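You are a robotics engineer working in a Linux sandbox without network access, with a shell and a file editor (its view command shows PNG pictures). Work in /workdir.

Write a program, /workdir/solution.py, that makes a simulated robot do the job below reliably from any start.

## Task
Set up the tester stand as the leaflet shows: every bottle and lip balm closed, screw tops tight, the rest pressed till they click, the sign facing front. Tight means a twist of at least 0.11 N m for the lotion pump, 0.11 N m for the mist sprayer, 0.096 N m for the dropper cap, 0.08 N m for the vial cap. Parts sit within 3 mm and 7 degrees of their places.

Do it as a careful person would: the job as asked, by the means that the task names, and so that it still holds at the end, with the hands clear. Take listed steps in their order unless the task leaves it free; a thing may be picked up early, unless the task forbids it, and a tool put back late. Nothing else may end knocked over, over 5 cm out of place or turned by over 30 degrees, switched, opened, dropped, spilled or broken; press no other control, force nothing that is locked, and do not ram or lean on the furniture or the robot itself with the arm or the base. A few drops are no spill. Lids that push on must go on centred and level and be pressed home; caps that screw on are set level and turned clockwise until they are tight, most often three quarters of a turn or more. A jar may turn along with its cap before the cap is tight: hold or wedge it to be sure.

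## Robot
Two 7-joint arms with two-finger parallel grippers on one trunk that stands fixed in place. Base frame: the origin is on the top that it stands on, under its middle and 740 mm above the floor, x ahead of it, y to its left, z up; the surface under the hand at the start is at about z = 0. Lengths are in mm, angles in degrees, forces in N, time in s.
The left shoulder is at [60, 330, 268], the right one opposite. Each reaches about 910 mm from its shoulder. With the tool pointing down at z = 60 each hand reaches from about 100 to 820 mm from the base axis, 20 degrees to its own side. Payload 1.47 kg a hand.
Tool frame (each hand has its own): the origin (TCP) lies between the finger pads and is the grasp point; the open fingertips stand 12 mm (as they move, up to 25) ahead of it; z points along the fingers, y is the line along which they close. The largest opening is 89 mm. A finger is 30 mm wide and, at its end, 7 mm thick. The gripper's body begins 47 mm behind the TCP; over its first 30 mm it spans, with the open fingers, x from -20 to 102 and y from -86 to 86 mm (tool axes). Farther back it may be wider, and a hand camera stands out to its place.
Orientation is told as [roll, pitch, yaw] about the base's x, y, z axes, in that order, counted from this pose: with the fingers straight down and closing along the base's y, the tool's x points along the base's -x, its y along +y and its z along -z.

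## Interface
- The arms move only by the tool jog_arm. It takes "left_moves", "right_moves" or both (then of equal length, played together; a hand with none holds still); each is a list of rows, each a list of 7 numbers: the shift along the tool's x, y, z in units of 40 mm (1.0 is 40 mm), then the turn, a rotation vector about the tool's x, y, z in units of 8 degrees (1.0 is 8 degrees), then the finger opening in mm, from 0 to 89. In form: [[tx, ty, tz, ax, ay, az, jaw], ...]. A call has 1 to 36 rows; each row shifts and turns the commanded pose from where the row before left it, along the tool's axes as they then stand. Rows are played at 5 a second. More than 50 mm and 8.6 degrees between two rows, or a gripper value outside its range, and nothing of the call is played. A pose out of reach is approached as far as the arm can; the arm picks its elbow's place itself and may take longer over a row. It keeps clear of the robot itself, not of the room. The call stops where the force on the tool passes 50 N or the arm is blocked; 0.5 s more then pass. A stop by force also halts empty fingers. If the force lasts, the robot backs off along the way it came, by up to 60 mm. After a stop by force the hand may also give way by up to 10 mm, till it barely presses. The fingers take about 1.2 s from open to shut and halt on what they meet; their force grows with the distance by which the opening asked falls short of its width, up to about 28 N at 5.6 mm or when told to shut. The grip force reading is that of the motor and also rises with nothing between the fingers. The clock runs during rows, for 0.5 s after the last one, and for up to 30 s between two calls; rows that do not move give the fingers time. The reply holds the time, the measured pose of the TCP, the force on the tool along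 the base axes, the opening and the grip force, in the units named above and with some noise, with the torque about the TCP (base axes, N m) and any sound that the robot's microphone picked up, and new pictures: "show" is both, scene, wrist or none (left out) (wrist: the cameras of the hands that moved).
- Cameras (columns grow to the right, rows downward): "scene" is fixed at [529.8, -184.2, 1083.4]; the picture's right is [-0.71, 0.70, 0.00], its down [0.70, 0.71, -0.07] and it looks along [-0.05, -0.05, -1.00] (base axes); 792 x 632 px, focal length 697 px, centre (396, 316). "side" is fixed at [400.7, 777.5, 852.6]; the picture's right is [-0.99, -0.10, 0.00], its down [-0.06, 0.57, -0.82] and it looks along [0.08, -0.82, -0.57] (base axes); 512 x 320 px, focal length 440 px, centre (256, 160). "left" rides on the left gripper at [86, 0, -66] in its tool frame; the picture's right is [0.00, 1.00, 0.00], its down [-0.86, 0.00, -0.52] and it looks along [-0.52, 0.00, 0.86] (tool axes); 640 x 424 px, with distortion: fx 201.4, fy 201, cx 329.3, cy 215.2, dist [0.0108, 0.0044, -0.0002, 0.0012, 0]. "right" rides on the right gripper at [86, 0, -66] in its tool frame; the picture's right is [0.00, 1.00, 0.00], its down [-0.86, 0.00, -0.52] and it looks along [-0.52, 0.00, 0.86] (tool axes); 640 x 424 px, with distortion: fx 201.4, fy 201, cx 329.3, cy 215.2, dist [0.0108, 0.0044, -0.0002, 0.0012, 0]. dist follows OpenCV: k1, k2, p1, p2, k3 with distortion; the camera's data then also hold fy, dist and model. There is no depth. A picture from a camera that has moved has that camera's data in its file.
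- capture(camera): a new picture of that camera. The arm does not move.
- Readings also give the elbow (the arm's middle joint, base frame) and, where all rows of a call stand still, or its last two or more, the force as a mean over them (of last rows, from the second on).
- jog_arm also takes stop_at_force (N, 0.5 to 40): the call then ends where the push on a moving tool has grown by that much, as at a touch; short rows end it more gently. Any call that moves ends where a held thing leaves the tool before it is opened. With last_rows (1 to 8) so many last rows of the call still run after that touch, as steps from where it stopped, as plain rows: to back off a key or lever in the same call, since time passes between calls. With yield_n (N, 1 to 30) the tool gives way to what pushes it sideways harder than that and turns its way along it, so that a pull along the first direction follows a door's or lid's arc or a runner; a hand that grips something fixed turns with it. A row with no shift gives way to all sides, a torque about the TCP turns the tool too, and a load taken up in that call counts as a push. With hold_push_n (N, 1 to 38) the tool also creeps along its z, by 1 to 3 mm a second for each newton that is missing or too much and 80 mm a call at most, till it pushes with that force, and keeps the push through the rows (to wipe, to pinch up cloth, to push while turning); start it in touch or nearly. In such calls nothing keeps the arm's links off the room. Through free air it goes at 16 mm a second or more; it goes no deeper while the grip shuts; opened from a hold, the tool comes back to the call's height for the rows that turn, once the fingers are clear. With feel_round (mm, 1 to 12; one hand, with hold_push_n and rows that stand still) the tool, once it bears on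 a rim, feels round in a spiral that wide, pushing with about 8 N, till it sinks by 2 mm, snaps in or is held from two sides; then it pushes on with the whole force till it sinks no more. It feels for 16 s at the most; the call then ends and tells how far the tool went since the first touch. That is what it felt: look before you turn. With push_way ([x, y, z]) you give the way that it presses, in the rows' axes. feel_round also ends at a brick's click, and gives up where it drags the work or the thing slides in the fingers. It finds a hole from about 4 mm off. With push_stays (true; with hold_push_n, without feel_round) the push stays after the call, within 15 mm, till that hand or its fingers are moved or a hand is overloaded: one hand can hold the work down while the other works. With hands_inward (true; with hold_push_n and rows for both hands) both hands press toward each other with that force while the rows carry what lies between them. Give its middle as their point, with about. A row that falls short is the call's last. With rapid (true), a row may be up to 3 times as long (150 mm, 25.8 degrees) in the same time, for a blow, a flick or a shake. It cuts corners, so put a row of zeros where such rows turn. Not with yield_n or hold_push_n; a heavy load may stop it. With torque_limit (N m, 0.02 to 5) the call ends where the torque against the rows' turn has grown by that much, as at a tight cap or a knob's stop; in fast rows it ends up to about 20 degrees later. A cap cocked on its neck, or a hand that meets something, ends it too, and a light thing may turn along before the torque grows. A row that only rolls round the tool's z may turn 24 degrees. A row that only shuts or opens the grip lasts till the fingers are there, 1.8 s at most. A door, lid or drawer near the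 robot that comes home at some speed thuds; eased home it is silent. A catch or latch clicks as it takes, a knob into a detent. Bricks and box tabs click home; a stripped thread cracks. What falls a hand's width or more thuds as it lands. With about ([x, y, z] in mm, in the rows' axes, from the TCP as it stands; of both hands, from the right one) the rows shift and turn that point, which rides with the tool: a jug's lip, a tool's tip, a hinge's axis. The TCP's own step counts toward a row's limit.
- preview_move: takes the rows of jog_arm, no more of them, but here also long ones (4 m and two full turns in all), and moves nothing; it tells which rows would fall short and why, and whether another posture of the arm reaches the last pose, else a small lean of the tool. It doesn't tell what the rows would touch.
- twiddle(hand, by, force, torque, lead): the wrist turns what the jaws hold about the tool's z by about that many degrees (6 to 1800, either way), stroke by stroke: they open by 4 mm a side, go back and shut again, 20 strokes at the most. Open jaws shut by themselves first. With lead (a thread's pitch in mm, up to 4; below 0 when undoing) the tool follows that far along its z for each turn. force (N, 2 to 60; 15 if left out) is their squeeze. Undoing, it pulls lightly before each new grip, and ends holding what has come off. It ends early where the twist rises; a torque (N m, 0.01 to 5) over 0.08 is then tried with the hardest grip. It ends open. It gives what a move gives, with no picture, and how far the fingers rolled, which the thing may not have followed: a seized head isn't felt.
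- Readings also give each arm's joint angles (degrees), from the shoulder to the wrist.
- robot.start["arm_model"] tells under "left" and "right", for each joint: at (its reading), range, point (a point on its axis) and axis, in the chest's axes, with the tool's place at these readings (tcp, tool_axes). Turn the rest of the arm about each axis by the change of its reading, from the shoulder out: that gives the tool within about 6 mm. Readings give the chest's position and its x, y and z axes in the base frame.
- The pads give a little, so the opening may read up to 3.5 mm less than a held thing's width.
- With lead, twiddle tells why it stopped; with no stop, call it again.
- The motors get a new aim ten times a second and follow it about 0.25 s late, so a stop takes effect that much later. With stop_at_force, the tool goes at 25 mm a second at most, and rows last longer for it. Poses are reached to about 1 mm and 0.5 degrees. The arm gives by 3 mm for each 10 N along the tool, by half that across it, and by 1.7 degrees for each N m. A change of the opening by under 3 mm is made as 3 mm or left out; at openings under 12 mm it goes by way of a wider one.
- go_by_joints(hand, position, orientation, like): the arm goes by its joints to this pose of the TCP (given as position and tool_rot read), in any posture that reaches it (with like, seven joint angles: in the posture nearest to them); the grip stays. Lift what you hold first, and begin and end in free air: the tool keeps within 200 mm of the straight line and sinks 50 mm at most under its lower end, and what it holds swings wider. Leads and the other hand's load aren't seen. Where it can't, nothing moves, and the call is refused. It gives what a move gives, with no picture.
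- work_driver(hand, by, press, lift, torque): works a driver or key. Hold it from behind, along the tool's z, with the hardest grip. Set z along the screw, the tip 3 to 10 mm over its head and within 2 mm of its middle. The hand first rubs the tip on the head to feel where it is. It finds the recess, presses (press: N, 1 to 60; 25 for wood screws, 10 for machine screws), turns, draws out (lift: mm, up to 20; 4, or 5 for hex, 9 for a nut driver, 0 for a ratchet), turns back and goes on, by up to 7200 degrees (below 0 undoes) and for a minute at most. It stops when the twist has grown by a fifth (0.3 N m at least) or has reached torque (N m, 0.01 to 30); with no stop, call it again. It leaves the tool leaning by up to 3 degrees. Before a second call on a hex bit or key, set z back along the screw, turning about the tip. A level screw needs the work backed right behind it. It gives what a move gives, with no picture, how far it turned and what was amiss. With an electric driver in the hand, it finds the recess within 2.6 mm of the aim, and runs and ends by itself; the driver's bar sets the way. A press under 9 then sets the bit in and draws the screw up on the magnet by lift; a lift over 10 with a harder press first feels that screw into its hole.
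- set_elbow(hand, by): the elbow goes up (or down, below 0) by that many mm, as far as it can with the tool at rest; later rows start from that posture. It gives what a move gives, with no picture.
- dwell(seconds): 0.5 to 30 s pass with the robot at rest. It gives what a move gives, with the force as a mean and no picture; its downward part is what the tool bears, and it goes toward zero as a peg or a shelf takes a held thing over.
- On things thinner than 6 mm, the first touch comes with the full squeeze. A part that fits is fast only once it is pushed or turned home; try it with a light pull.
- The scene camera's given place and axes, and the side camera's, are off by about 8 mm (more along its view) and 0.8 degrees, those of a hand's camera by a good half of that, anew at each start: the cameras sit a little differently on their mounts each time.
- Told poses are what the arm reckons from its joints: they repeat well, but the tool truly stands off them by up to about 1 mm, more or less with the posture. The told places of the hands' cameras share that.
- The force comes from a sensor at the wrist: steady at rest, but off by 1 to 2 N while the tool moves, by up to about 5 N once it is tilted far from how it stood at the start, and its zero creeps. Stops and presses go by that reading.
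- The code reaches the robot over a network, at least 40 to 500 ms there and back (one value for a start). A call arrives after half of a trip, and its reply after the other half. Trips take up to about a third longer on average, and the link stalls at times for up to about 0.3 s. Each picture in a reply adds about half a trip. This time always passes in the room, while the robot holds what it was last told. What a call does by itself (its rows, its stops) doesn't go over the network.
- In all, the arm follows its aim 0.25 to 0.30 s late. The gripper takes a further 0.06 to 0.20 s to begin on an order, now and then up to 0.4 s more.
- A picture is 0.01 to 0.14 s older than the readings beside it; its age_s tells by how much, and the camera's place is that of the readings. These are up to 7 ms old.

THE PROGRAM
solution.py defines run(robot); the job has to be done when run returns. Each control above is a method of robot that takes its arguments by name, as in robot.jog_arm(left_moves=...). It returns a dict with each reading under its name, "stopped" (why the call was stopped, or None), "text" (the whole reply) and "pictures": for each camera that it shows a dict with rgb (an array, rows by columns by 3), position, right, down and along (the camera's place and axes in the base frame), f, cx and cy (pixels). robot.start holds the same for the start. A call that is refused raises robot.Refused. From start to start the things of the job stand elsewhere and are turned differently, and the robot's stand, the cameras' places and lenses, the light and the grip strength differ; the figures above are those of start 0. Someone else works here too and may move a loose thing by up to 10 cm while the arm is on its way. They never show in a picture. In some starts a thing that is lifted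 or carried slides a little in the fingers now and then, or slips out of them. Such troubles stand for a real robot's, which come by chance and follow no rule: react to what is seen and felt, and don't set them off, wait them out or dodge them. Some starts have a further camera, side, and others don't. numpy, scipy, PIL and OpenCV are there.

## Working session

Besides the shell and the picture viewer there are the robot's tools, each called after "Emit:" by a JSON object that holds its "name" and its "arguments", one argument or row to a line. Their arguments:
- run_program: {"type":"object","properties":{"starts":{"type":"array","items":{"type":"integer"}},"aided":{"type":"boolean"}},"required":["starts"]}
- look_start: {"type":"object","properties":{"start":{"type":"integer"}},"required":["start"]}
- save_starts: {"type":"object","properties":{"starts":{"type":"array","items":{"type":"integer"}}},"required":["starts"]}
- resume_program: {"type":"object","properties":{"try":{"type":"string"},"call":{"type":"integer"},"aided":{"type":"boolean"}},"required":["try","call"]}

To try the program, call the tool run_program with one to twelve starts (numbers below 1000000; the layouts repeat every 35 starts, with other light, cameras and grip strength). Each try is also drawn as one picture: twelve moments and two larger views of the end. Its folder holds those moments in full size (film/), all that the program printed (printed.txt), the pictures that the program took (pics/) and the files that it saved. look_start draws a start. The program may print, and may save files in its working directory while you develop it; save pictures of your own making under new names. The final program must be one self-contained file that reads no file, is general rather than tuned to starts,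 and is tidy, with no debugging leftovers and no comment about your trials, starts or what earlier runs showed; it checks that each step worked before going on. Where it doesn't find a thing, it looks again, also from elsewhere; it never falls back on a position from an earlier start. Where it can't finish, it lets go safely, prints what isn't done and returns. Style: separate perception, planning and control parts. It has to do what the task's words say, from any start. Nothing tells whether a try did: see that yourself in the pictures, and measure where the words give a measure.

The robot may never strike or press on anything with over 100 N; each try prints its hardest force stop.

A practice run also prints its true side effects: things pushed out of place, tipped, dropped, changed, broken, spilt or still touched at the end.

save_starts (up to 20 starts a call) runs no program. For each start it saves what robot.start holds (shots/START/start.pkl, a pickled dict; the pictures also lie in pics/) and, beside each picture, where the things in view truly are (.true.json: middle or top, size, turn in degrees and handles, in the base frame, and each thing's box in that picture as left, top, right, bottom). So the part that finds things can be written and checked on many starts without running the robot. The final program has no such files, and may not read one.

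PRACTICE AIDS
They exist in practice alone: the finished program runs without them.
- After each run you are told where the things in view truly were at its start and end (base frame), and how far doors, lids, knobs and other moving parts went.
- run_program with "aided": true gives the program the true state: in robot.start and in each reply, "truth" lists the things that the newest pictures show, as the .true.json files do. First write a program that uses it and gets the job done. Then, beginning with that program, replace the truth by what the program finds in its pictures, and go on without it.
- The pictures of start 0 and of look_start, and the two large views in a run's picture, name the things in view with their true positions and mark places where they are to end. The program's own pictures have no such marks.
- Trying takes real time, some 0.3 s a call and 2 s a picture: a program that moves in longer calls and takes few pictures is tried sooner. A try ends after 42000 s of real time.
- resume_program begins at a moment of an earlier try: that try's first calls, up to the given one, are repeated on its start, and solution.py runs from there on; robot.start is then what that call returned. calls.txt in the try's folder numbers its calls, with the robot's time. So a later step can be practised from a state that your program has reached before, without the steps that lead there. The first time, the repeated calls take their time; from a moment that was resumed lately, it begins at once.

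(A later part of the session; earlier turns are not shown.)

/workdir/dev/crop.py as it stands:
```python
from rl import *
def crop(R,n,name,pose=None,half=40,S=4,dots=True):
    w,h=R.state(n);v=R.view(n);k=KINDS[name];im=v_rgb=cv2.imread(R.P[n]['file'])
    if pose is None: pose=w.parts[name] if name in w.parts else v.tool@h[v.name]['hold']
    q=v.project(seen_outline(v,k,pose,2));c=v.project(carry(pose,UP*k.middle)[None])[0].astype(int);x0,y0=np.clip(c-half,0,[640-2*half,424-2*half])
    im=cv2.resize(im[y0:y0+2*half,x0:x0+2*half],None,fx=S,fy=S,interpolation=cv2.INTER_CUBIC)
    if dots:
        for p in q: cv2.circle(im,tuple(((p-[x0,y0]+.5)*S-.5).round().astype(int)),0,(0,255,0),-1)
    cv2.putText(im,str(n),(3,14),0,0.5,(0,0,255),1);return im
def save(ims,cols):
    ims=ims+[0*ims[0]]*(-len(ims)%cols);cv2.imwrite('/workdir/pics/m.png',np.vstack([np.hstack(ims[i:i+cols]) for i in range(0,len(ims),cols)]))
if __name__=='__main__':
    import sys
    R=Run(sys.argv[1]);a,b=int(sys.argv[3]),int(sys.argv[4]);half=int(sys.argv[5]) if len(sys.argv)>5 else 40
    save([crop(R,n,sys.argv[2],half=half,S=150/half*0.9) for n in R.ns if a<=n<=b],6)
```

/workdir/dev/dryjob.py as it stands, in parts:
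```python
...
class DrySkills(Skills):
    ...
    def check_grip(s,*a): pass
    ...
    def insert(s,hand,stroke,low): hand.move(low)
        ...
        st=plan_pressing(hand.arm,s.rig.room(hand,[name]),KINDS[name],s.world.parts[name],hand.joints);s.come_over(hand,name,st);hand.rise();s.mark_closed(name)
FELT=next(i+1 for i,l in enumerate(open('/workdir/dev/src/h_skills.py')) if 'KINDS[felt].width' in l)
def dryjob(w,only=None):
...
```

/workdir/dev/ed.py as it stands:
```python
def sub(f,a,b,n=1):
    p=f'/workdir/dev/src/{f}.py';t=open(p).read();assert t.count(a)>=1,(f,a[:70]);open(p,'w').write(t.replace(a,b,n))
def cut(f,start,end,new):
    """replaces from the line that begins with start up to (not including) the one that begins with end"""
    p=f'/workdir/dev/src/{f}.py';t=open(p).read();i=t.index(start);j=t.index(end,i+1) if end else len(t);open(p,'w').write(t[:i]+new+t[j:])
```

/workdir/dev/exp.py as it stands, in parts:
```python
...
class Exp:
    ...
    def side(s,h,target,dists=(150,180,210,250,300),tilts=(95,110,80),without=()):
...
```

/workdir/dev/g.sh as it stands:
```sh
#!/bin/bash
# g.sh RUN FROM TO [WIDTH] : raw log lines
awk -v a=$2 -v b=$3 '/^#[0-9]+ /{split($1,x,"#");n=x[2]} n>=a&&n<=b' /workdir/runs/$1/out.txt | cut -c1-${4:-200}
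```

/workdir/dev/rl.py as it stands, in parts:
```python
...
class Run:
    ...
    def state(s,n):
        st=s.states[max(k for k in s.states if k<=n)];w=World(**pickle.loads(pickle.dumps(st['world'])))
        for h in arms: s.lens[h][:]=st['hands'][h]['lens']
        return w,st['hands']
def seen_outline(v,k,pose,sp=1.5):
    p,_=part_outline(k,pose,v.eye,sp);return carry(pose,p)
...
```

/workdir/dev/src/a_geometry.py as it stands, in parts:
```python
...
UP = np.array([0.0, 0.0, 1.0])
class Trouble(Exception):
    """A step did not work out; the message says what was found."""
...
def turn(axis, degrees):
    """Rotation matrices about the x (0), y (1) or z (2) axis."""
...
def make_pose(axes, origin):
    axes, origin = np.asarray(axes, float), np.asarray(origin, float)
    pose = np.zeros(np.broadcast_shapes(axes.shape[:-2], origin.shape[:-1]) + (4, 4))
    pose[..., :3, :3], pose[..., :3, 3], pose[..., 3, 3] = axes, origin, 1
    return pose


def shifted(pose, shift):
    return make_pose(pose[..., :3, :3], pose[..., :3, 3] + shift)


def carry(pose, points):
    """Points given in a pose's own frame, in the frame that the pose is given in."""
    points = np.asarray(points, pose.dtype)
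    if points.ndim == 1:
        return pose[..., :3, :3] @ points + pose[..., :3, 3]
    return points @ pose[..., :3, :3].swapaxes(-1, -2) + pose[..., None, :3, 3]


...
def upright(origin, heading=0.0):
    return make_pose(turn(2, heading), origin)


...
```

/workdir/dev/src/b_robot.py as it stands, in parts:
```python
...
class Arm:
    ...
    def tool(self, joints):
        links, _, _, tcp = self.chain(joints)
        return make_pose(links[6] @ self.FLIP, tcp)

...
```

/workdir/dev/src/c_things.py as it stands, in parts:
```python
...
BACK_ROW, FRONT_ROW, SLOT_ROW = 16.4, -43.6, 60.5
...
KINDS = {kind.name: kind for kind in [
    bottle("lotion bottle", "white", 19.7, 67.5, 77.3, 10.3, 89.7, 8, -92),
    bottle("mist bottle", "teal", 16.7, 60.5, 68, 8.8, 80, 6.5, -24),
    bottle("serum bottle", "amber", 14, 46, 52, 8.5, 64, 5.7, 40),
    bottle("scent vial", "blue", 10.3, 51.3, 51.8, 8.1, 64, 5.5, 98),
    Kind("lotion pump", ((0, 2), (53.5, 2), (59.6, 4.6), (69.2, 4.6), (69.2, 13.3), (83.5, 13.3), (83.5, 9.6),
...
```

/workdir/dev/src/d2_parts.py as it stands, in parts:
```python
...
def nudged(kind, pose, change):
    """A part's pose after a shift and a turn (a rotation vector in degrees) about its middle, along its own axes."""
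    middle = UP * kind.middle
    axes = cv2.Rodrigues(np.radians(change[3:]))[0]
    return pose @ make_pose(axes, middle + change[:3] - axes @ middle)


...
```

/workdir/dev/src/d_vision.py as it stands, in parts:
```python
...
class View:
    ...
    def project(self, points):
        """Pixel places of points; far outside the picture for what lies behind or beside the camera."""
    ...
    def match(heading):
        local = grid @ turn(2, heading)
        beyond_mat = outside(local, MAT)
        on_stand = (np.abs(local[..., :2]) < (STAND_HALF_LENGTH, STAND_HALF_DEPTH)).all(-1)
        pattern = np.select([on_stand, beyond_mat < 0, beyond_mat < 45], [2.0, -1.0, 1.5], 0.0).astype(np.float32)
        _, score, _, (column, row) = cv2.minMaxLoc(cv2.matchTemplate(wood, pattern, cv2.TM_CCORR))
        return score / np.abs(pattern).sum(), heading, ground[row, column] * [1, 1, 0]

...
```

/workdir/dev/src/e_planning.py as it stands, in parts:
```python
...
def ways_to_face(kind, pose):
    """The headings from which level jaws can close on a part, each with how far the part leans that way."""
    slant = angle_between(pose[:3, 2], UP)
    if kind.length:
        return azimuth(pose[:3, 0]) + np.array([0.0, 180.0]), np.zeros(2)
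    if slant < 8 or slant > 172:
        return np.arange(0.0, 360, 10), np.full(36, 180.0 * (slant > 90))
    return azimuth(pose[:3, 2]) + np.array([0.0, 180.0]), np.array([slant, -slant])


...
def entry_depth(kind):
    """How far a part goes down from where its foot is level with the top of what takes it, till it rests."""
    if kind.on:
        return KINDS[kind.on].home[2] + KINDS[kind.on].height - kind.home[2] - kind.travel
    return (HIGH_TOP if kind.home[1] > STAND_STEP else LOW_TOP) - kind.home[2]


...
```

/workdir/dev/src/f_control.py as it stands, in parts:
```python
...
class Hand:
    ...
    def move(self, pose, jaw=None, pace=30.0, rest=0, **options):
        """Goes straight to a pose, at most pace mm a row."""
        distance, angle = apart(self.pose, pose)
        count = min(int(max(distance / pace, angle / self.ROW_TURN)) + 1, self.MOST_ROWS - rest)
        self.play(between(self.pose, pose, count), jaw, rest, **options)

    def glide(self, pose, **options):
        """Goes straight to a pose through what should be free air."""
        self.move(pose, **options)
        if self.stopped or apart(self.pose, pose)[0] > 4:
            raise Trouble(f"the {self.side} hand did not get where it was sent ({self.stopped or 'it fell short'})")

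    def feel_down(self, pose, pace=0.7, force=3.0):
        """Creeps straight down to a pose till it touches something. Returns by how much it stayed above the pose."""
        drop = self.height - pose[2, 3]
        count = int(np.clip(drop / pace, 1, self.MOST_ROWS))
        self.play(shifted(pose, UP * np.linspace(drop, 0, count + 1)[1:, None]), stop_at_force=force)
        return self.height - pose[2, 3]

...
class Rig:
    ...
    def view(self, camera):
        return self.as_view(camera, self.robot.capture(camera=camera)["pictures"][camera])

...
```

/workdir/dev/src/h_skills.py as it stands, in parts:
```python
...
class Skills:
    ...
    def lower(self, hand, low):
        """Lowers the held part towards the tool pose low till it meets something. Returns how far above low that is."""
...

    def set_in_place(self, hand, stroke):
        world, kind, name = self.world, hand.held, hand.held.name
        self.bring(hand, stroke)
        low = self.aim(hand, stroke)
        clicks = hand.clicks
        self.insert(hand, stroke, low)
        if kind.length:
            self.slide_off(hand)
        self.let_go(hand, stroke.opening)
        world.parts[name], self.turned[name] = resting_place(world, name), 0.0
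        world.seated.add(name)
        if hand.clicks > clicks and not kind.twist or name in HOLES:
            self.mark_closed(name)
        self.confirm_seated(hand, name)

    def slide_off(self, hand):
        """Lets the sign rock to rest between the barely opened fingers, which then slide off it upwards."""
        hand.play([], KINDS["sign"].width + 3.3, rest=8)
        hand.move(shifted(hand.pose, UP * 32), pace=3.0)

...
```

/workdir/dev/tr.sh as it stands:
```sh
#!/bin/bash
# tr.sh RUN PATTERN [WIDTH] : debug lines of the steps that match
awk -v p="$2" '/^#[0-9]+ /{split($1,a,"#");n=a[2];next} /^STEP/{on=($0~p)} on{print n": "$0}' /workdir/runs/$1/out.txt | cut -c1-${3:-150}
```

```bash
cd /workdir/dev; ./g.sh 033_start18 1033 1058 175; python - <<'E'
from crop import *
R=Run('033_start18')
ims=[]
for n in (1041,1043,1047,1187):
    w,h=R.state(n);v=R.view(n);im=cv2.imread(R.P[n]['file']);S=1.2
    im=cv2.resize(im,None,fx=S,fy=S,interpolation=cv2.INTER_CUBIC)
    pose=v.tool@h['right']['hold']
    for p in v.project(seen_outline(v,KINDS['sign'],pose,6)): cv2.circle(im,tuple(((p+.5)*S-.5).round().astype(int)),0,(0,255,0),-1)
    for p in v.project(carry(w.stand,[(x,SLOT_ROW+y,50) for x in np.linspace(-86,86,30) for y in (-3.7,3.7)])): cv2.circle(im,tuple(((p+.5)*S-.5).round().astype(int)),0,(255,0,0),-1)
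    cv2.putText(im,str(n),(3,14),0,0.5,(0,0,255),1);ims.append(im)
    print(n,carry(np.linalg.inv(w.stand)@pose,[(-85,0,0),(85,0,0)]).round(1).tolist())
save(ims,2)
E
```

```text
#1033 1602s R jog5 {'stop_at_force': 4.0} p[432.6,-416.0,129.9] r[0,-0,135] F[0.1,-0.3,0.1] M[0.030,0.040,-0.030] w22.0 g0 
#1034 1604s R jog4 {'stop_at_force': 4.0} p[431.8,-416.3,117.0] r[0,-0,135] F[0.2,0.1,0.0] M[-0.040,0.050,-0.040] w22.0 g0 
#1035 1605s R jog1  p[431.8,-416.3,116.7] r[0,-0,135] F[0.2,0.0,-0.2] M[-0.010,0.030,-0.020] w4.0 g25 
#1036 1606s R jog5  p[431.9,-416.8,249.9] r[0,-0,135] F[0.2,-0.2,-0.7] M[0.000,0.040,-0.030] w4.0 g26 
#1037 pic right
HOLD 0.97 n58 d0.45 [-0.2 -0.  -0.1] 0.1
#1038 1608s R go_by_j dq5 q[110,23,-124,121,20,74,22]  p[473.4,-374.2,275.5] r[-0,-0,135] F[0.3,0.0,-0.7] M[-0.020,0.030,-0.040] w4.0 g26 
#1039 pic right
HOLD 0.99 n91 d0.49 [-0.  -0.5  0.1] 0.2
#1040 1610s R jog4  p[497.3,-400.6,169.6] r[0,0,135] F[0.3,-0.2,-0.5] M[0.030,0.060,-0.030] w4.0 g26 
#1041 pic right
#1042 1611s R jog3  p[447.9,-349.2,170.5] r[-0,0,135] F[0.3,-0.7,-0.6] M[0.070,0.050,-0.030] w4.0 g26 
#1043 pic right
HOLD 0.74 n128 d0.51 [ 0.1  0.3 -0.1] 0.1
WAYUP False
STAND 0.80 [ 0.4  0.3 -0.1]
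#1044 1612s R jog2  p[474.2,-373.8,165.8] r[-0,0,135] F[0.5,-0.1,-0.3] M[-0.020,0.090,-0.030] w4.0 g26 
#1045 1613s R jog2 {'stop_at_force': 6.0} p[472.1,-374.4,158.5] r[-0,-0,135] F[0.4,-0.4,3.1] M[0.190,0.250,-0.020] w4.0 g25 
#1046 1615s R jog19 {'stop_at_force': 6.0} p[474.1,-374.3,155.8] r[0,0,135] F[-0.2,0.2,1.4] M[0.170,0.170,-0.030] w4.0 g25 STOP7 touch
INSERT sign gap 13.1 foot 46.3 [ 0.9 -0.3]
#1047 pic right
HOLD 0.84 n56 d0.92 [ 0.1  0.1 -0.3] 0.0
#1048 1616s R jog2  p[473.4,-373.9,158.4] r[0,0,135] F[0.2,-0.5,-0.2] M[0.060,0.040,-0.030] w4.0 g25 
#1049 1617s R jog1  p[472.7,-373.3,159.2] r[-0,0,135] F[0.3,-0.4,-1.0] M[0.030,0.050,-0.030] w4.0 g26 
#1050 1618s R jog1 {'stop_at_force': 6.0} p[472.7,-373.0,157.8] r[-0,0,135] F[0.2,-0.1,-0.4] M[-0.010,0.050,-0.020] w4.0 g26 
#1051 1620s R jog19 {'stop_at_force': 6.0} p[472.5,-373.5,155.1] r[0,-0,135] F[0.3,0.0,0.3] M[0.090,0.110,-0.050] w4.0 g26 STOP7 touch
INSERT sign gap 12.7 foot 45.9 [-0.  -0.3]
#1052 1621s R jog2  p[472.3,-373.4,157.6] r[0,-0,135] F[0.2,-0.7,-0.6] M[0.080,0.040,-0.030] w4.0 g26 
#1053 1622s R jog2  p[473.5,-374.4,157.9] r[-0,0,135] F[0.5,0.1,-0.4] M[-0.030,0.090,-0.030] w4.0 g26 
#1054 1624s R jog19 {'stop_at_force': 6.0} p[474.2,-374.9,155.1] r[-0,0,135] F[0.4,0.0,-0.6] M[-0.030,0.080,-0.030] w4.0 g26 STOP8 touch
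INSERT sign gap 12.7 foot 45.9 [ 0.3 -0.3]
#1055 1625s R jog2  p[474.6,-375.5,158.1] r[-0,0,135] F[0.2,-0.2,-0.7] M[0.010,0.050,-0.040] w4.0 g26 
#1056 1626s R jog2  p[472.5,-372.5,158.4] r[-0,0,135] F[-0.2,-0.4,-0.5] M[-0.080,0.120,-0.090] w4.0 g25 
#1057 1628s R jog20 {'stop_at_force': 6.0} p[473.5,-373.3,155.5] r[-0,0,135] F[-0.2,-0.9,0.9] M[0.020,0.100,-0.040] w4.0 g26 STOP7 touch
INSERT sign gap 13.1 foot 46.3 [ 0.  -0.4]
#1058 1629s R jog2  p[473.5,-372.5,157.8] r[-0,0,135] F[-0.3,-0.8,-1.0] M[-0.090,0.110,-0.100] w4.0 g26 
1041 [[-120.9, 62.0, 60.8], [49.1, 62.0, 60.6]]
1043 [[-49.8, 59.7, 61.9], [120.2, 59.5, 61.3]]
1047 [[-85.8, 60.8, 47.0], [84.2, 60.8, 47.1]]
1187 [[-48.1, 60.9, 60.8], [121.9, 59.9, 61.0]]
```

View /workdir/pics/m.png

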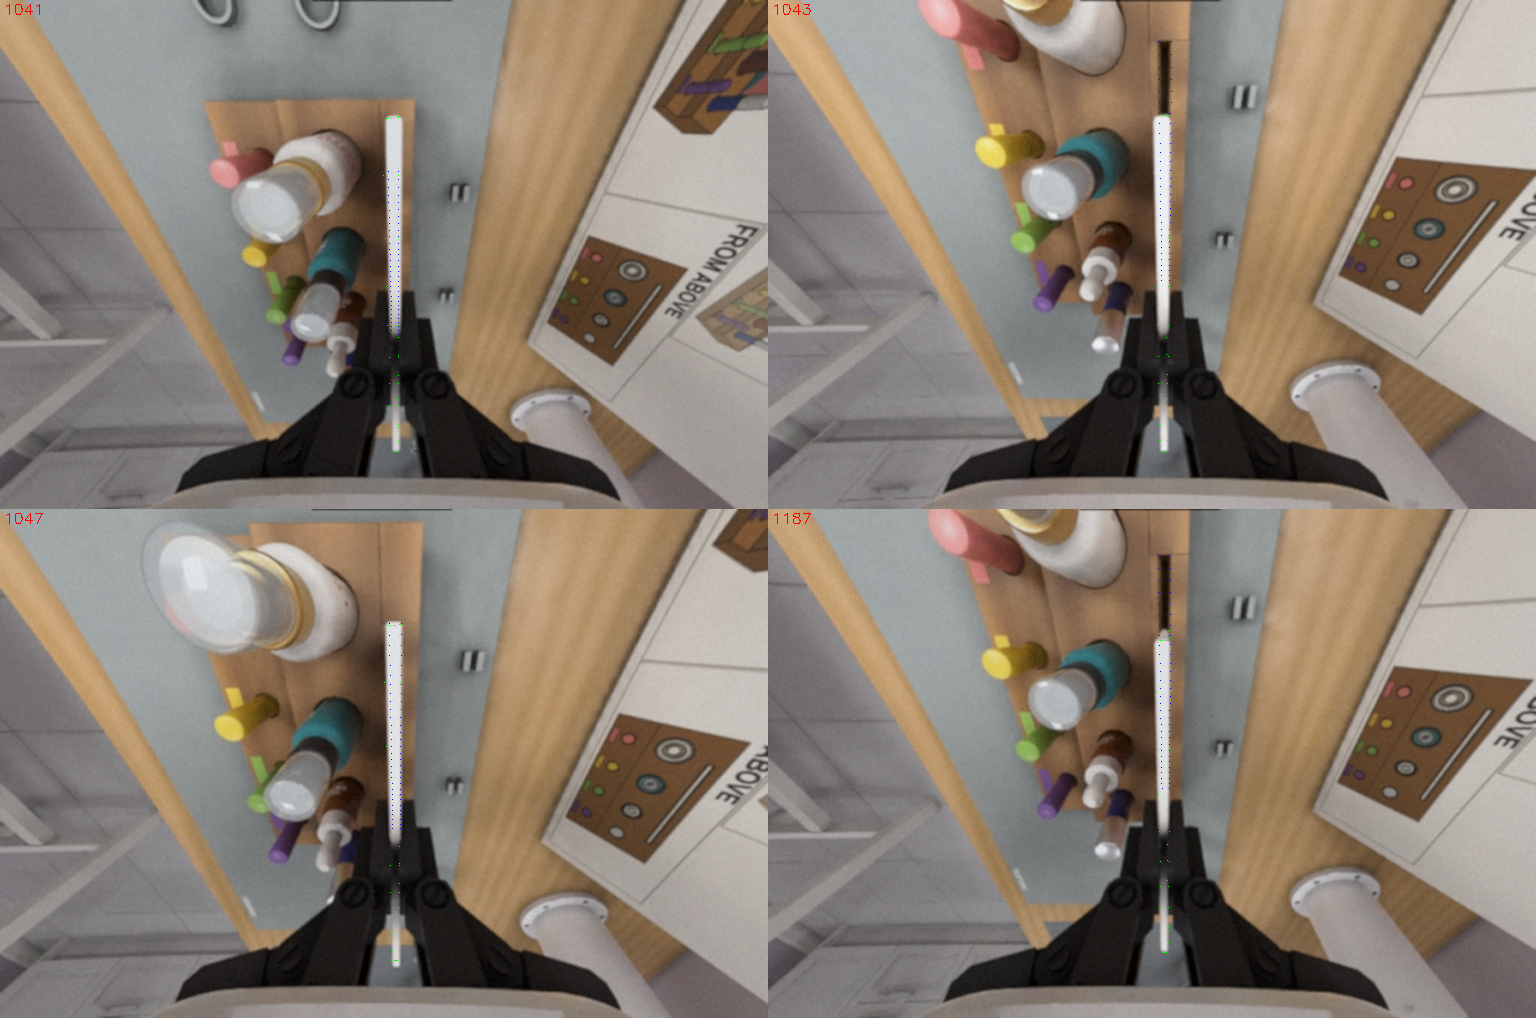

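```bash
cd /workdir/runs; for d in 031_* 032_* 033_*; do echo "$d $(grep -c 'INSERT sign' $d/out.txt) $(grep 'INSERT sign' $d/out.txt | head -4 | awk '{printf "%s ",$4}')"; done; cat ../dev/src/f_control.py
```

```text
031_start0 1 0.7 
031_start1 1 -0.1 
031_start13 1 -0.6 
031_start2 1 -0.4 
031_start3 1 -0.5 
031_start4 0 
031_start5 1 0.5 
031_start8 2 16.0 0.4 
032_start0 1 1.3 
032_start10 1 1.4 
032_start11 1 0.0 
032_start12 1 0.4 
032_start3 1 -1.0 
032_start5 1 0.7 
032_start6 1 0.2 
032_start7 1 -0.0 
032_start9 1 0.4 
033_start0 1 1.1 
033_start10 1 0.7 
033_start14 1 0.3 
033_start15 2 15.3 0.1 
033_start16 1 1.3 
033_start17 1 0.2 
033_start18 30 13.1 12.7 12.7 13.1 
033_start19 30 13.2 12.5 12.6 13.1 
033_start20 1 0.8 
033_start21 3 13.9 13.2 0.7 
from e_planning import *
# ======================================================================================================================
# CONTROL: one hand
# ======================================================================================================================


class Hand:
    """Commands for one arm and its gripper, their latest readings, and what the fingers hold."""

    ROW_SHIFT, ROW_TURN, MOST_ROWS = 40.0, 8.0, 36
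    GIVE = np.array([0.25, 0.25, 0.62])          # mm by which the arm gives for each newton
    SPLAY = 0.35                                 # mm that a pushing tool strays outward for each mm that it gives

    def __init__(self, robot, side):
        self.robot, self.side, self.arm = robot, side, Arm(side)
        self.reading = {**robot.start, "stopped": None}
        self.jaw = min(self.width, WIDEST)
        self.lens = np.zeros(len(LENS_SPREAD))
        self.held, self.hold = None, None        # a part's kind, and its pose in the tool frame
        self.span = 0.0                          # its width between the fingers
        self.downward = None                     # the way down in the tool frame when that pose was last measured
        self.strain = np.zeros(3)                # how far the commanded pose has been pushed past the true one
        self.rise_to = None                      # the height of free air, while the hand is down among things
        self.clicks = 0

    def read(self, name):
        return np.array(self.reading[f"{self.side}_{name}"], float)

    @property
    def pose(self):
        axes = Rotation.from_euler("xyz", self.read("tool_rot"), degrees=True).as_matrix() @ tool_axes(180.0, 0.0)
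        return make_pose(axes, self.read("position"))

    @property
    def height(self):
        return self.read("position")[2]

    @property
    def joints(self):
        return self.read("joint angles")

    @property
    def force(self):
        return self.read("contact_force")

    @property
    def width(self):
        return float(self.read("grip_width"))

    @property
    def opening(self):
        return round(self.width)

    @property
    def stopped(self):
        return self.reading["stopped"]

    @property
    def load(self):
        return carry(self.hold, self.held.skin(8)) if self.held else NO_LOAD

    def grips(self, span):
        return -min(3.6, 0.6 * span) < self.width - span < 1.1 and "left the tool" not in (self.stopped or "")

    def play(self, poses, jaw=None, rest=0, **options):
        """Jogs through the poses, one row each, and then rests for some rows."""
        self.jaw = self.jaw if jaw is None else float(np.clip(jaw, 0, WIDEST))
        rows, last = [], self.pose
        for pose in poses:
            step = np.linalg.inv(last) @ pose
            swing = Rotation.from_matrix(step[:3, :3]).as_rotvec(degrees=True)
            rows.append([*(step[:3, 3] / self.ROW_SHIFT).tolist(), *(swing / self.ROW_TURN).tolist(), self.jaw])
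            last = pose
        rows += [[0.0] * 6 + [self.jaw]] * rest
        self.reading = self.robot.jog_arm(**{f"{self.side}_moves": rows}, **options)
        heard = self.reading["text"].partition("heard:")[2].partition("\n")[0]
        self.clicks += "snap" in heard or "click" in heard
        if self.stopped:
            self.strain = np.zeros(3)

    def move(self, pose, jaw=None, pace=30.0, rest=0, **options):
        """Goes straight to a pose, at most pace mm a row."""
        distance, angle = apart(self.pose, pose)
        count = min(int(max(distance / pace, angle / self.ROW_TURN)) + 1, self.MOST_ROWS - rest)
        self.play(between(self.pose, pose, count), jaw, rest, **options)

    def glide(self, pose, **options):
        """Goes straight to a pose through what should be free air."""
        self.move(pose, **options)
        if self.stopped or apart(self.pose, pose)[0] > 4:
            raise Trouble(f"the {self.side} hand did not get where it was sent ({self.stopped or 'it fell short'})")

    def feel_down(self, pose, pace=0.7, force=3.0):
        """Creeps straight down to a pose till it touches something. Returns by how much it stayed above the pose."""
        drop = self.height - pose[2, 3]
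        count = int(np.clip(drop / pace, 1, self.MOST_ROWS))
        self.play(shifted(pose, UP * np.linspace(drop, 0, count + 1)[1:, None]), stop_at_force=force)
        return self.height - pose[2, 3]

    def feel_round(self, radius):
        """Slides what it holds about on the rim that it bears on, till that sinks in or is held from two sides."""
        self.play([], rest=3, hold_push_n=7.0, feel_round=radius, push_way=(-UP @ self.pose[:3, :3]).tolist())

    def roll(self, by, lead=0.0, pace=8.0, **options):
        """Turns the tool about its own axis, following a thread with that lead. Returns how far it turned."""
        start, angles = self.pose, steps(0, by, max(pace, abs(by) / self.MOST_ROWS + 0.01))[1:]
        self.play(start @ upright(UP * lead * angles[:, None] / 360, angles), **options)
        return by / 2 + wrap(azimuth(start[:3, :3].T @ self.pose[:3, 0]) - by / 2)

    def bear_down(self, force, tare):
        """Corrects the push, so that it is straight down and of that force; tare is the force read with no push."""
        shift = (self.force - tare - UP * force) * self.GIVE
        shift += self.SPLAY * shift[2] * unit((self.pose[:3, 3] - self.arm.shoulder) * [1, 1, 0])
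        self.strain = self.strain + shift
        self.move(shifted(self.pose, shift), pace=3.0, rest=3)

    def ease_off(self):
        if self.strain.any():
            strain, self.strain = self.strain, np.zeros(3)
            self.move(shifted(self.pose, -strain), pace=10.0, rest=1)

    def set_jaw(self, opening):
        if abs(opening - self.jaw) >= 3:
            self.play([], opening, rest=1)

    def rise(self):
        """Goes straight up into free air."""
        self.ease_off()
        if self.rise_to is not None and self.rise_to > self.height + 2:
            self.move(shifted(self.pose, UP * (self.rise_to - self.height)))
        self.rise_to = None

    def swing(self, joints, span=50.0):
        """Swings the joints evenly to a posture; in shorter legs, if the robot refuses one. Tells if it got there."""
        for posture in legs(self.arm, self.joints, joints, span):
            pose = self.arm.tool(posture)
            angles = roll_pitch_yaw(pose[:3, :3] @ tool_axes(180.0, 0.0).T)
            try:
                self.reading = self.robot.go_by_joints(hand=self.side, position=pose[:3, 3].tolist(),
                                                       orientation=angles.tolist(), like=posture.tolist())
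            except self.robot.Refused:
                if span > 20:
                    return self.swing(joints, span / 1.8)
                self.arm.refused.append(posture)
                return False
            if self.stopped:
                raise Trouble(f"the {self.side} arm was stopped on its way ({self.stopped})")
        return True


# ======================================================================================================================
# CONTROL: both arms in free air
# ======================================================================================================================


class Rig:
    """The two hands and the world that they move in. One hand works while the other is parked."""

    PARKING = {"left": ((560, -380, 250), (600, -300, 300)), "right": ((-40, 130, 300), (-120, 100, 320))}

    def __init__(self, robot):
        self.robot, self.world = robot, None
        self.hands = self.left, self.right = Hand(robot, "left"), Hand(robot, "right")
        self.parked = set()

    def other(self, hand):
        return self.left if hand is self.right else self.right

    def room(self, hand, without=(), extra=(), **more):
        other = self.other(hand)
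        return Room(self.world, [*self.world.others(*without), *extra], other.arm.balls(other.joints), **more)

    def as_view(self, camera, picture):
        """A picture that was taken just now, with the parts of the robot that hide things in it."""
        screens = Screens()
        for hand in self.hands:
            screens += arm_screens(hand.arm, hand.joints, with_hand=hand.side != camera)
            if hand.held:
                screens += part_screens(hand.held, hand.pose @ hand.hold, -1.0)
        for hand in self.hands:
            if hand.side == camera:
                return View(picture, hand.lens, screens + hand_screens(hand.pose, hand.width), hand.pose, hand.width)
        return View(picture, np.zeros(len(LENS_SPREAD)), screens)

    def view(self, camera):
        return self.as_view(camera, self.robot.capture(camera=camera)["pictures"][camera])

    def travel(self, hand, joints, room=None):
        """Swings an arm to a posture, around all that is in the way."""
        hand.rise()
        self.parked.discard(hand.side)
        room = room or self.room(hand)
        for least in (0, 45, 45, 0):
            rise = way_up(hand.arm, room, hand.joints, hand.opening, hand.load, least)
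            if rise:
                hand.move(shifted(hand.pose, UP * rise))
            way = route(hand.arm, room, hand.joints, joints, hand.opening, hand.load)
            if way and all(map(hand.swing, way)):
                return
        raise Trouble(f"the {hand.side} arm finds no free way")

    def approach(self, hand, stroke):
        """Brings a hand to the top of a stroke."""
        if not hand.held:
            hand.rise()
            hand.set_jaw(stroke.opening)
        self.travel(hand, stroke.joints)
        hand.rise_to = stroke.high[2, 3]

    def park(self, hand):
        if hand.side not in self.parked:
            hand.rise()
            room = self.room(hand)
            joints = plan_rest(hand.arm, room, hand.joints, carry(self.world.stand, self.PARKING[hand.side]))
            if joints is None:
                raise Trouble(f"there is no room to park the {hand.side} arm")
            self.travel(hand, joints, room)
            self.parked.add(hand.side)
```

```bash
cd /workdir/dev; python - <<'E'
from ed import *
sub('h_skills','''    def set_in_place(self, hand, stroke):''','''    def tip_in(self, hand, low):
        """Puts the sign into its slot, which is barely longer: one corner first, which is drawn against the slot's end.

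        Where a corner meets the stand's top, the sign pivots in the fingers; it is then tried again a little to the side.
        """
        kind, home, depth = hand.held, low @ hand.hold, entry_depth(hand.held)
        first = np.array([-kind.length / 2, 0, 0])

        def tipped(angle, *shift):
            return home @ make_pose(turn(1, -angle), first + shift) @ upright(-first) @ np.linalg.inv(hand.hold)

        for across in (0.0, -1.5, 1.5, -3.0, 3.0):
            corner = first
            hand.glide(tipped(4, 7, across, depth + 6))
            hand.feel_down(tipped(4, 7, across, depth - 7), pace=1.0, force=4.0)
            if not hand.stopped:
                corner = -first
                hand.glide(tipped(4, -3, across, depth - 7), pace=1.5)
                hand.move(tipped(0, -3, across, depth - 11), pace=1.2, stop_at_force=5.0)
            print("TIP", across, corner[0], hand.stopped, carry(np.linalg.inv(home) @ hand.pose @ hand.hold, [first, -first]).round(1).tolist())  # DEBUG
            if not hand.stopped and self.lower(hand, tipped(0, -1, 0, 0)) < 5:
                return
            self.check_grip(hand)
            sunk = np.clip(depth - carry(np.linalg.inv(home) @ hand.pose @ hand.hold, corner)[2], 0, 6)
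            hand.hold = nudged(kind, hand.hold, np.array([0, 0, 0, 0, -np.degrees(sunk / corner[0]), 0]))
            hand.glide(shifted(hand.pose, UP * (depth + 4)))
        raise Trouble(f"the {kind.name} does not go into its place")

    def set_in_place(self, hand, stroke):''')
sub('h_skills','''        self.insert(hand, stroke, low)
        if kind.length:
            self.slide_off(hand)
''','''        if kind.length:
            self.tip_in(hand, low)
            self.slide_off(hand)
        else:
            self.insert(hand, stroke, low)
''')
E
grep -n "def nudged" -A6 src/*.py | cut -c1-170; grep -n "def entry_depth" -A8 src/e_planning.py;  grep -n "def tool_for" -A12 src/e_planning.py; ./tr.sh 033_start10 "pink|dropper|mist" 150 | grep -v "HOLD\|SCREW\|WAYUP"
```

```text
src/d2_parts.py:36:def nudged(kind, pose, change):
src/d2_parts.py-37-    """A part's pose after a shift and a turn (a rotation vector in degrees) about its middle, along its own axes."""
src/d2_parts.py-38-    middle = UP * kind.middle
src/d2_parts.py-39-    axes = cv2.Rodrigues(np.radians(change[3:]))[0]
src/d2_parts.py-40-    return pose @ make_pose(axes, middle + change[:3] - axes @ middle)
src/d2_parts.py-41-
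src/d2_parts.py-42-
537:def entry_depth(kind):
538-    """How far a part goes down from where its foot is level with the top of what takes it, till it rests."""
539-    if kind.on:
540-        return KINDS[kind.on].home[2] + KINDS[kind.on].height - kind.home[2] - kind.travel
541-    return (HIGH_TOP if kind.home[1] > STAND_STEP else LOW_TOP) - kind.home[2]
542-
543-
544-def engagement(kind):
545-    """The last part of that way, on which a close fit is needed."""
554:def tool_for(low, hold, target, keep_heading):
555-    """The tool pose nearest to low that brings a held part to target."""
556-    if keep_heading:
557-        return target @ np.linalg.inv(hold)
558-    axis = (low @ hold)[:3, 2]
559-    swing = unit(np.cross(axis, target[:3, 2])) * np.radians(angle_between(axis, target[:3, 2]))
560-    axes = Rotation.from_rotvec(swing).as_matrix() @ low[:3, :3]
561-    return make_pose(axes, target[:3, 3] - axes @ hold[:3, 3])
562-
563-
564-# ======================================================================================================================
565-# PLANNING: screwing, pressing, and moving parts to where they can be taken
566-# ======================================================================================================================
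29: STEP secure dropper cap 8.0
36: LOCATE dropper cap set() [188.5 133.7  19.5] [-0.5  0.5  0. ] h127 t90
36: PLAN dropper cap 21.4 right span23 [46.3 -0.  -5.4] (-188, -30, 31, 11.2) (-45, -30, 41, 1.1)
43: SIGHT dropper cap 0.38 0.37 n131 d0.58 [-0.1 -0.4  0. ]
43: AGAIN 0.37 [-0.1 -0.4  0. ] 1
45: SIGHT dropper cap 0.33 0.31 n144 d0.56 [-0.1 -0.3 -0.1]
45: AGAIN 0.31 [-0.1 -0.3 -0.1] 0
45: Trouble: the dropper cap is no longer as it was.
74: STEP mist bottle
80: LOCATE mist bottle {'scent vial'} [-259.1   86.    57.6] [-0.5  0.4 -0.6] h-71 t0
80: PLAN mist bottle 1.6 right span33 [ 0.  -0.2 62. ] (-115, 0, 51, 0.6) (-55, 0, 51, 1.0)
83: SIGHT mist bottle 0.85 0.86 n104 d0.46 [ 1.1 -1.   0. ]
85: SIGHT mist bottle 0.80 0.83 n179 d0.44 [-0.4  0.5  0.2]
97: STAND 0.67 [0.7 0.3 0.1]
100: INSERT mist bottle gap 0.2 foot 33.6 [-0.4 -0.2]
103: SEATED mist bottle 0.86 n81 d0.52 [ 0.1 -0.5  0. ] [-24.5  16.7  34. ]
240: STEP mist sprayer
246: LOCATE mist sprayer set() [253.1  91.9  77.6] [-0.9 -1.3  0.2] h101 t0
246: PLAN mist sprayer 4.3 right span24 [40.9  0.1 75.2] (-125, -30, 42, 1.5) (-225, -30, 42, 1.0)
250: SIGHT mist sprayer 0.57 0.61 n150 d0.53 [ 1.2 -0.9 -0. ]
252: SIGHT mist sprayer 0.52 0.56 n200 d0.40 [ 0.9  0.5 -0.4]
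252: AGAIN 0.56 [ 0.9  0.5 -0.4] 0
263: SEATED mist bottle 0.25 n201 d0.51 [0.3 0.  0. ] [-24.7  16.3  33.4]
263: Trouble: the mist bottle is not seen in its place.
270: STEP mist sprayer
278: LOCATE mist sprayer set() [253.1  91.5  77.7] [-0.2  0.4 -3.3] h115 t0
278: PLAN mist sprayer 3.9 right span24 [40.8  0.1 75.3] (-75, -30, 42, 1.2) (-45, -30, 42, 0.9)
282: SIGHT mist sprayer 0.41 0.49 n147 d0.53 [ 1.3 -0.6  0. ]
282: AGAIN 0.49 [ 1.3 -0.6  0. ] 0
284: SIGHT mist sprayer 0.53 0.63 n193 d0.39 [-0.1  0.7 -0.3]
295: SEATED mist bottle 0.77 n195 d0.44 [ 1.2 -0.3  0.1] [-25.5  15.9  33.4]
298: INSERT mist sprayer gap 0.2 foot 49.5 [-0.8  1.2]
301: SEATED mist sprayer 0.73 n196 d0.52 [ 0.4  0.  -0.1] [-25.8  15.6  49.2]
305: SEATED mist sprayer 0.62 n229 d0.50 [-0.9  0.1 -0.1] [-25.1  16.2  49.2]
337: STEP dropper cap
343: LOCATE dropper cap set() [185.9 117.1  19.5] [-0.5 -1.2  0.1] h127 t90
343: PLAN dropper cap 21.4 right span6 [-12.1   0.   20.2] (-8, 0, 24, 12.1) (-225, 0, 24, 1.2)
350: SIGHT dropper cap 0.69 0.69 n136 d0.41 [0.1 1.5 0. ]
352: SIGHT dropper cap 0.71 0.77 n214 d0.35 [-0.1  0.7 -0. ]
379: LOCATE dropper cap {'wide cover'} [ 182.2 -141.6   19.2] [ 4.7  0.6 -1.2] h-89 t90
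379: PLAN dropper cap 7.4 right span23 [-57.4  -0.   33.8] (-224, -15, 41, 0.7) (-245, 75, 41, 2.8)
382: SIGHT dropper cap 0.76 0.74 n155 d0.58 [-1.2 -0.   0. ]
384: SIGHT dropper cap 0.71 0.69 n160 d0.56 [0.1 0.1 0. ]
396: SEATED serum bottle 0.67 n109 d0.42 [-0.  -0.5  0. ] [40.5 16.7 33.5]
399: INSERT dropper cap gap 4.5 foot 53.3 [0.5 0.1]
404: SEATED dropper cap 0.73 n90 d0.42 [-0.4 -0.5  0. ] [40.4 17.4 48.8]
410: SEATED dropper cap 0.69 n173 d0.50 [ 0.7 -0.  -0. ] [39.9 16.8 48.7]
745: STEP pink tube
753: LOCATE pink tube set() [-153.7  -93.    43.9] [-0.5  5.   0.4] h-0 t0
753: PLAN pink tube 2.3 right span17 [ 0.2 -0.1 49.8] (-85, -10, 35, 1.0) (-95, -10, 35, 0.6)
756: SIGHT pink tube 0.32 0.32 n136 d0.55 [-0.3 -0.7  0. ]
756: AGAIN 0.32 [-0.3 -0.7  0. ] 0
756: Trouble: the pink tube is no longer as it was.
756: STEP pink tube
763: LOCATE pink tube set() [-155.8  -91.    43.6] [ 0.1 -2.9 -0.3] h-32 t0
763: PLAN pink tube 2.9 right span17 [ 0.2  0.  49.8] (-205, -10, 35, 1.2) (-95, -10, 35, 1.1)
767: SIGHT pink tube 0.72 0.73 n135 d0.52 [-0.5 -0.4 -0. ]
769: SIGHT pink tube 0.74 0.78 n193 d0.45 [0.4 0.  0. ]
781: STAND 0.67 [ 1.  -0.9 -0.6]
784: INSERT pink tube gap 0.2 foot 15.6 [-0.1  0.2]
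787: SEATED pink tube 0.73 n81 d0.52 [ 0.8 -0.3 -0. ] [-90.7 -44.   16. ]
908: STEP pink cap
915: LOCATE pink cap set() [ 372.9 -121.     9.4] [ 0.8 -1.9  0.8] h-163 t0
915: PLAN pink cap 4.7 right span17 [11.3 -0.  28.5] (-175, -5, 35, 1.3) (-235, -5, 35, 0.8)
919: SIGHT pink cap 0.59 0.60 n67 d0.52 [ 0.2 -0.5 -0. ]
919: AGAIN 0.80 [ 1.5 -1.9 -0.7] 90
919: Trouble: the pink cap is no longer as it was.
919: STEP pink cap
925: LOCATE pink cap set() [ 372.5 -121.2    9. ] [ 0.4 -0.1 -0.4] h134 t90
925: PLAN pink cap 11.3 right span17 [-18.4   0.   23.6] (-1, -10, 35, 0.6) (-235, 80, 35, 5.1)
928: SIGHT pink cap 0.58 0.57 n65 d0.62 [ 0.6  1.2 -0. ]
928: AGAIN 0.75 [ 1.1  0.1 -0.4] 95
928: Trouble: the pink cap is no longer as it was.
928: STEP pink cap
936: LOCATE pink cap set() [ 372.8 -121.2    8.8] [-0.3  0.1 -0.3] h-48 t70
936: PLAN pink cap 11.0 right span17 [-8.9  0.  31.4] (-3, 60, 29, 3.8) (-45, -10, 35, 1.0)
940: SIGHT pink cap 0.57 0.55 n62 d0.54 [0.6 0.1 0.1]
940: AGAIN 0.78 [ 0.5  0.1 -0.1] 20
942: SIGHT pink cap 0.73 0.71 n65 d0.38 [-0.1 -0.1  0. ]
942: Trouble: there is no room for the fingers at the pink cap.
943: STEP pink cap
950: LOCATE pink cap set() [ 373.  -122.2    9.6] [0.2 0.9 0.9] h111 t0
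950: PLAN pink cap 3.7 right span17 [11.3  0.  28.5] (-185, -5, 35, 0.3) (-235, -5, 35, 0.8)
953: SIGHT pink cap 0.46 0.47 n66 d0.52 [ 0.3 -0.6 -0. ]
953: AGAIN 0.78 [-0.1 -2.7 -0.9] 90
953: Trouble: the pink cap is no longer as it was.
953: STEP pink cap
959: LOCATE pink cap set() [ 373.1 -121.4    8.6] [-0.7 -0.5 -1. ] h137 t90
959: PLAN pink cap 11.5 right span17 [-18.4  -0.   23.6] (2, -10, 35, 0.6) (-235, 80, 35, 5.1)
962: SIGHT pink cap 0.67 0.68 n68 d0.60 [-0.1  1.2  0. ]
964: SIGHT pink cap 0.73 0.76 n74 d0.57 [0.  0.  0.1]
977: SEATED pink tube 0.63 n134 d0.42 [-1.   0.4  0.1] [-89.7 -43.3  15.7]
980: INSERT pink cap gap 1.2 foot 64.6 [ 0.2 -0.2]
983: SEATED pink cap 0.78 n68 d0.44 [ 0.4 -0.5  0. ] [-90.3 -43.3  63.6]
988: SEATED pink cap 0.00 n0 d1.50 [0. 0. 0.] [-90.3 -43.3  63.6]
996: PRESS pink cap first 2.1 last 0.9 top 81.3 1
```

```bash
cd /workdir/dev; grep CALIB ../runs/033_start10/out.txt | cut -c1-250; python - <<'E'
from crop import *
R=Run('033_start10')
ims=[]
for n,name,half in ((45,'dropper cap',60),(261,'mist bottle',60),(263,'mist bottle',60),(750,'pink tube',40),(753,'pink tube',40),(756,'pink tube',40),(912,'pink cap',25),(915,'pink cap',25),(919,'pink cap',25),(922,'pink cap',25),(925,'pink cap',25),(928,'pink cap',25)):
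    n=max(k for k in R.ns if k<=n)
    ims.append(crop(R,n,name,half=half,S=300/2/half))
save(ims,4)
E
```

```text
CALIBRATE 0.83 [ 516.6 -332.7   -0.3] [-1.82, 1.94, -2.09, 0.55, -0.13, -0.08, -0.47, 0.04, -1.71, 0.05] [3.25, -1.52, -3.87, -0.16, 0.13, -0.17, 0.16, -0.32, -0.61, 0.01]
CALIBRATE 0.77 [ 516.6 -332.7   -0.1] [-1.86, 2.01, -2.02, 0.55, -0.12, -0.08, -0.57, 0.01, -1.64, 0.04] [2.99, -1.62, -3.8, -0.16, 0.21, -0.21, 0.03, -0.26, -0.62, -0.02]
```

View /workdir/pics/m.png

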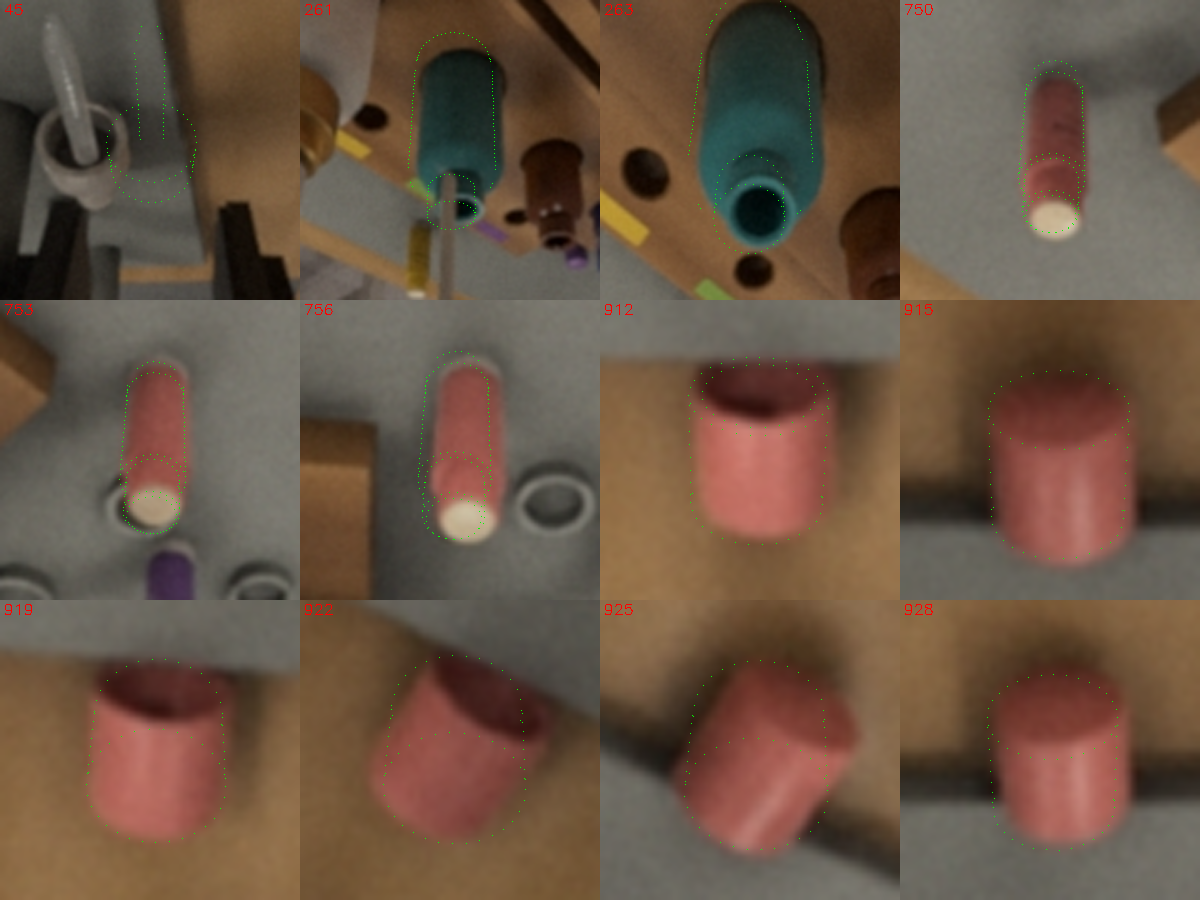

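```bash
cd /workdir/dev; cat > age.py <<'E'
from rl import *
import sys
for run in sys.argv[1:]:
    R=Run(run);last=None;rows=[]
    for l in R.log:
        m=re.match(r'#(\d+) (\d+)s ([RL]) (\w+).*p\[([^\]]*)\]',l)
        if m: last=(m.group(4)[:3],np.array(m.group(5).split(','),float),m.group(3))
        m=re.match(r'#(\d+) pic right',l)
        if m and last and last[2]=='R':
            n=int(m.group(1));p=R.P[n];rows.append((n,last[0],np.linalg.norm(np.array(p['reading']['right_position'])-last[1]),p.get('age_s',np.nan)))
    for k in ('go_','jog'):
        d=np.array([r[2] for r in rows if r[1]==k]);a=np.array([r[3] for r in rows if r[1]==k])
        print(run,k,len(d),np.percentile(d,[50,90,100]).round(2),np.percentile(a,[0,50,100]).round(2),end=' | ')
    print([(r[0],round(r[2],1),r[3]) for r in rows if run=='033_start10' and r[0] in (261,263,750,753,756,928)])
E
python age.py 033_start10 033_start0 033_start14 033_start15 033_start18 033_start19; ./g.sh 033_start10 748 756 150;./g.sh 033_start10 258 263 150
```

```text
033_start10 go_ 138 [0. 0. 0.] [0. 0. 0.] | 033_start10 jog 134 [0. 0. 0.] [0.  0.  0.1] | [(261, np.float64(0.0), 0.028), (263, np.float64(0.0), 0.038), (750, np.float64(0.0), 0.02), (753, np.float64(0.0), 0.033), (756, np.float64(0.0), 0.038), (928, np.float64(0.0), 0.032)]
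033_start0 go_ 169 [0. 0. 0.] [0.1 0.1 0.1] | 033_start0 jog 115 [0. 0. 0.] [0.1 0.1 0.1] | []
033_start14 go_ 103 [0. 0. 0.] [0.  0.  0.1] | 033_start14 jog 118 [0. 0. 0.] [0.  0.  0.1] | []
033_start15 go_ 122 [0. 0. 0.] [0.  0.  0.1] | 033_start15 jog 124 [0. 0. 0.] [0.  0.  0.1] | []
033_start18 go_ 125 [0. 0. 0.] [0.  0.  0.1] | 033_start18 jog 130 [0. 0. 0.] [0.  0.  0.1] | []
033_start19 go_ 127 [0. 0. 0.] [0.  0.  0.1] | 033_start19 jog 131 [0. 0. 0.] [0.  0.  0.1] | []
#748 1283s R go_by_j dq2 q[5,13,-23,86,16,53,26]  p[694.0,-478.5,393.9] r[-23,20,127] F[0.6,-0.5,0.7] M[0.090,0.110,0.030] w56.0 g0 
#749 1285s R go_by_j dq1 q[20,46,-43,76,36,72,63]  p[693.4,-406.6,143.5] r[-0,-5,90] F[-0.4,-0.2,-0.4] M[0.050,-0.070,-0.010] w56.0 g0 
#750 pic right
#751 1288s R go_by_j dq4 q[21,43,-38,78,26,68,-24]  p[692.7,-378.3,141.9] r[0,-0,-174] F[-0.2,0.2,-0.5] M[-0.010,-0.040,0.000] w56.0 g0 
#752 1290s R go_by_j dq3 q[25,42,-37,79,20,66,-102]  p[693.6,-353.8,143.5] r[-0,-5,-90] F[-0.2,0.0,-0.3] M[0.000,-0.040,-0.010] w56.0 g0 
#753 pic right
LOCATE pink tube set() [-153.7  -93.    43.9] [-0.5  5.   0.4] h-0 t0
PLAN pink tube 2.3 right span17 [ 0.2 -0.1 49.8] (-85, -10, 35, 1.0) (-95, -10, 35, 0.6)
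#754 1292s R jog1  p[693.6,-353.9,143.5] r[-0,-5,-90] F[-0.2,0.1,-0.4] M[-0.010,-0.030,0.000] w34.8 g0 
#755 1294s R go_by_j dq1 q[6,45,-11,67,0,75,-52]  p[698.1,-369.3,138.1] r[0,-10,-130] F[-0.7,0.1,-0.5] M[-0.020,-0.090,0.010] w34.8 g0 
#756 pic right
SIGHT pink tube 0.32 0.32 n136 d0.55 [-0.3 -0.7  0. ]
AGAIN 0.32 [-0.3 -0.7  0. ] 0
Trouble: the pink tube is no longer as it was.
STEP pink tube
#258 440s R go_by_j dq7 q[-135,-10,112,110,37,82,57]  p[523.7,-364.4,253.6] r[0,-30,90] F[-0.3,-0.3,-0.7] M[0.090,-0.050,-0.030] w23.6 g28 
#259 pic right
HOLD 0.89 n255 d0.28 [-0.4  0.1 -0.5] 0.1
#260 442s R jog2  p[524.5,-400.6,209.8] r[-0,-31,90] F[-0.4,-0.5,-0.4] M[0.090,-0.060,-0.040] w23.6 g28 
#261 pic right
#262 443s R jog3  p[522.9,-329.1,226.3] r[-1,-32,90] F[-0.5,-0.6,-0.4] M[0.100,-0.070,-0.040] w23.6 g28 
#263 pic right
HOLD 0.92 n511 d0.27 [-0.1 -0.2  0.1] 0.1
WAYUP False
SEATED mist bottle 0.25 n201 d0.51 [0.3 0.  0. ] [-24.7  16.3  33.4]
Trouble: the mist bottle is not seen in its place.
```

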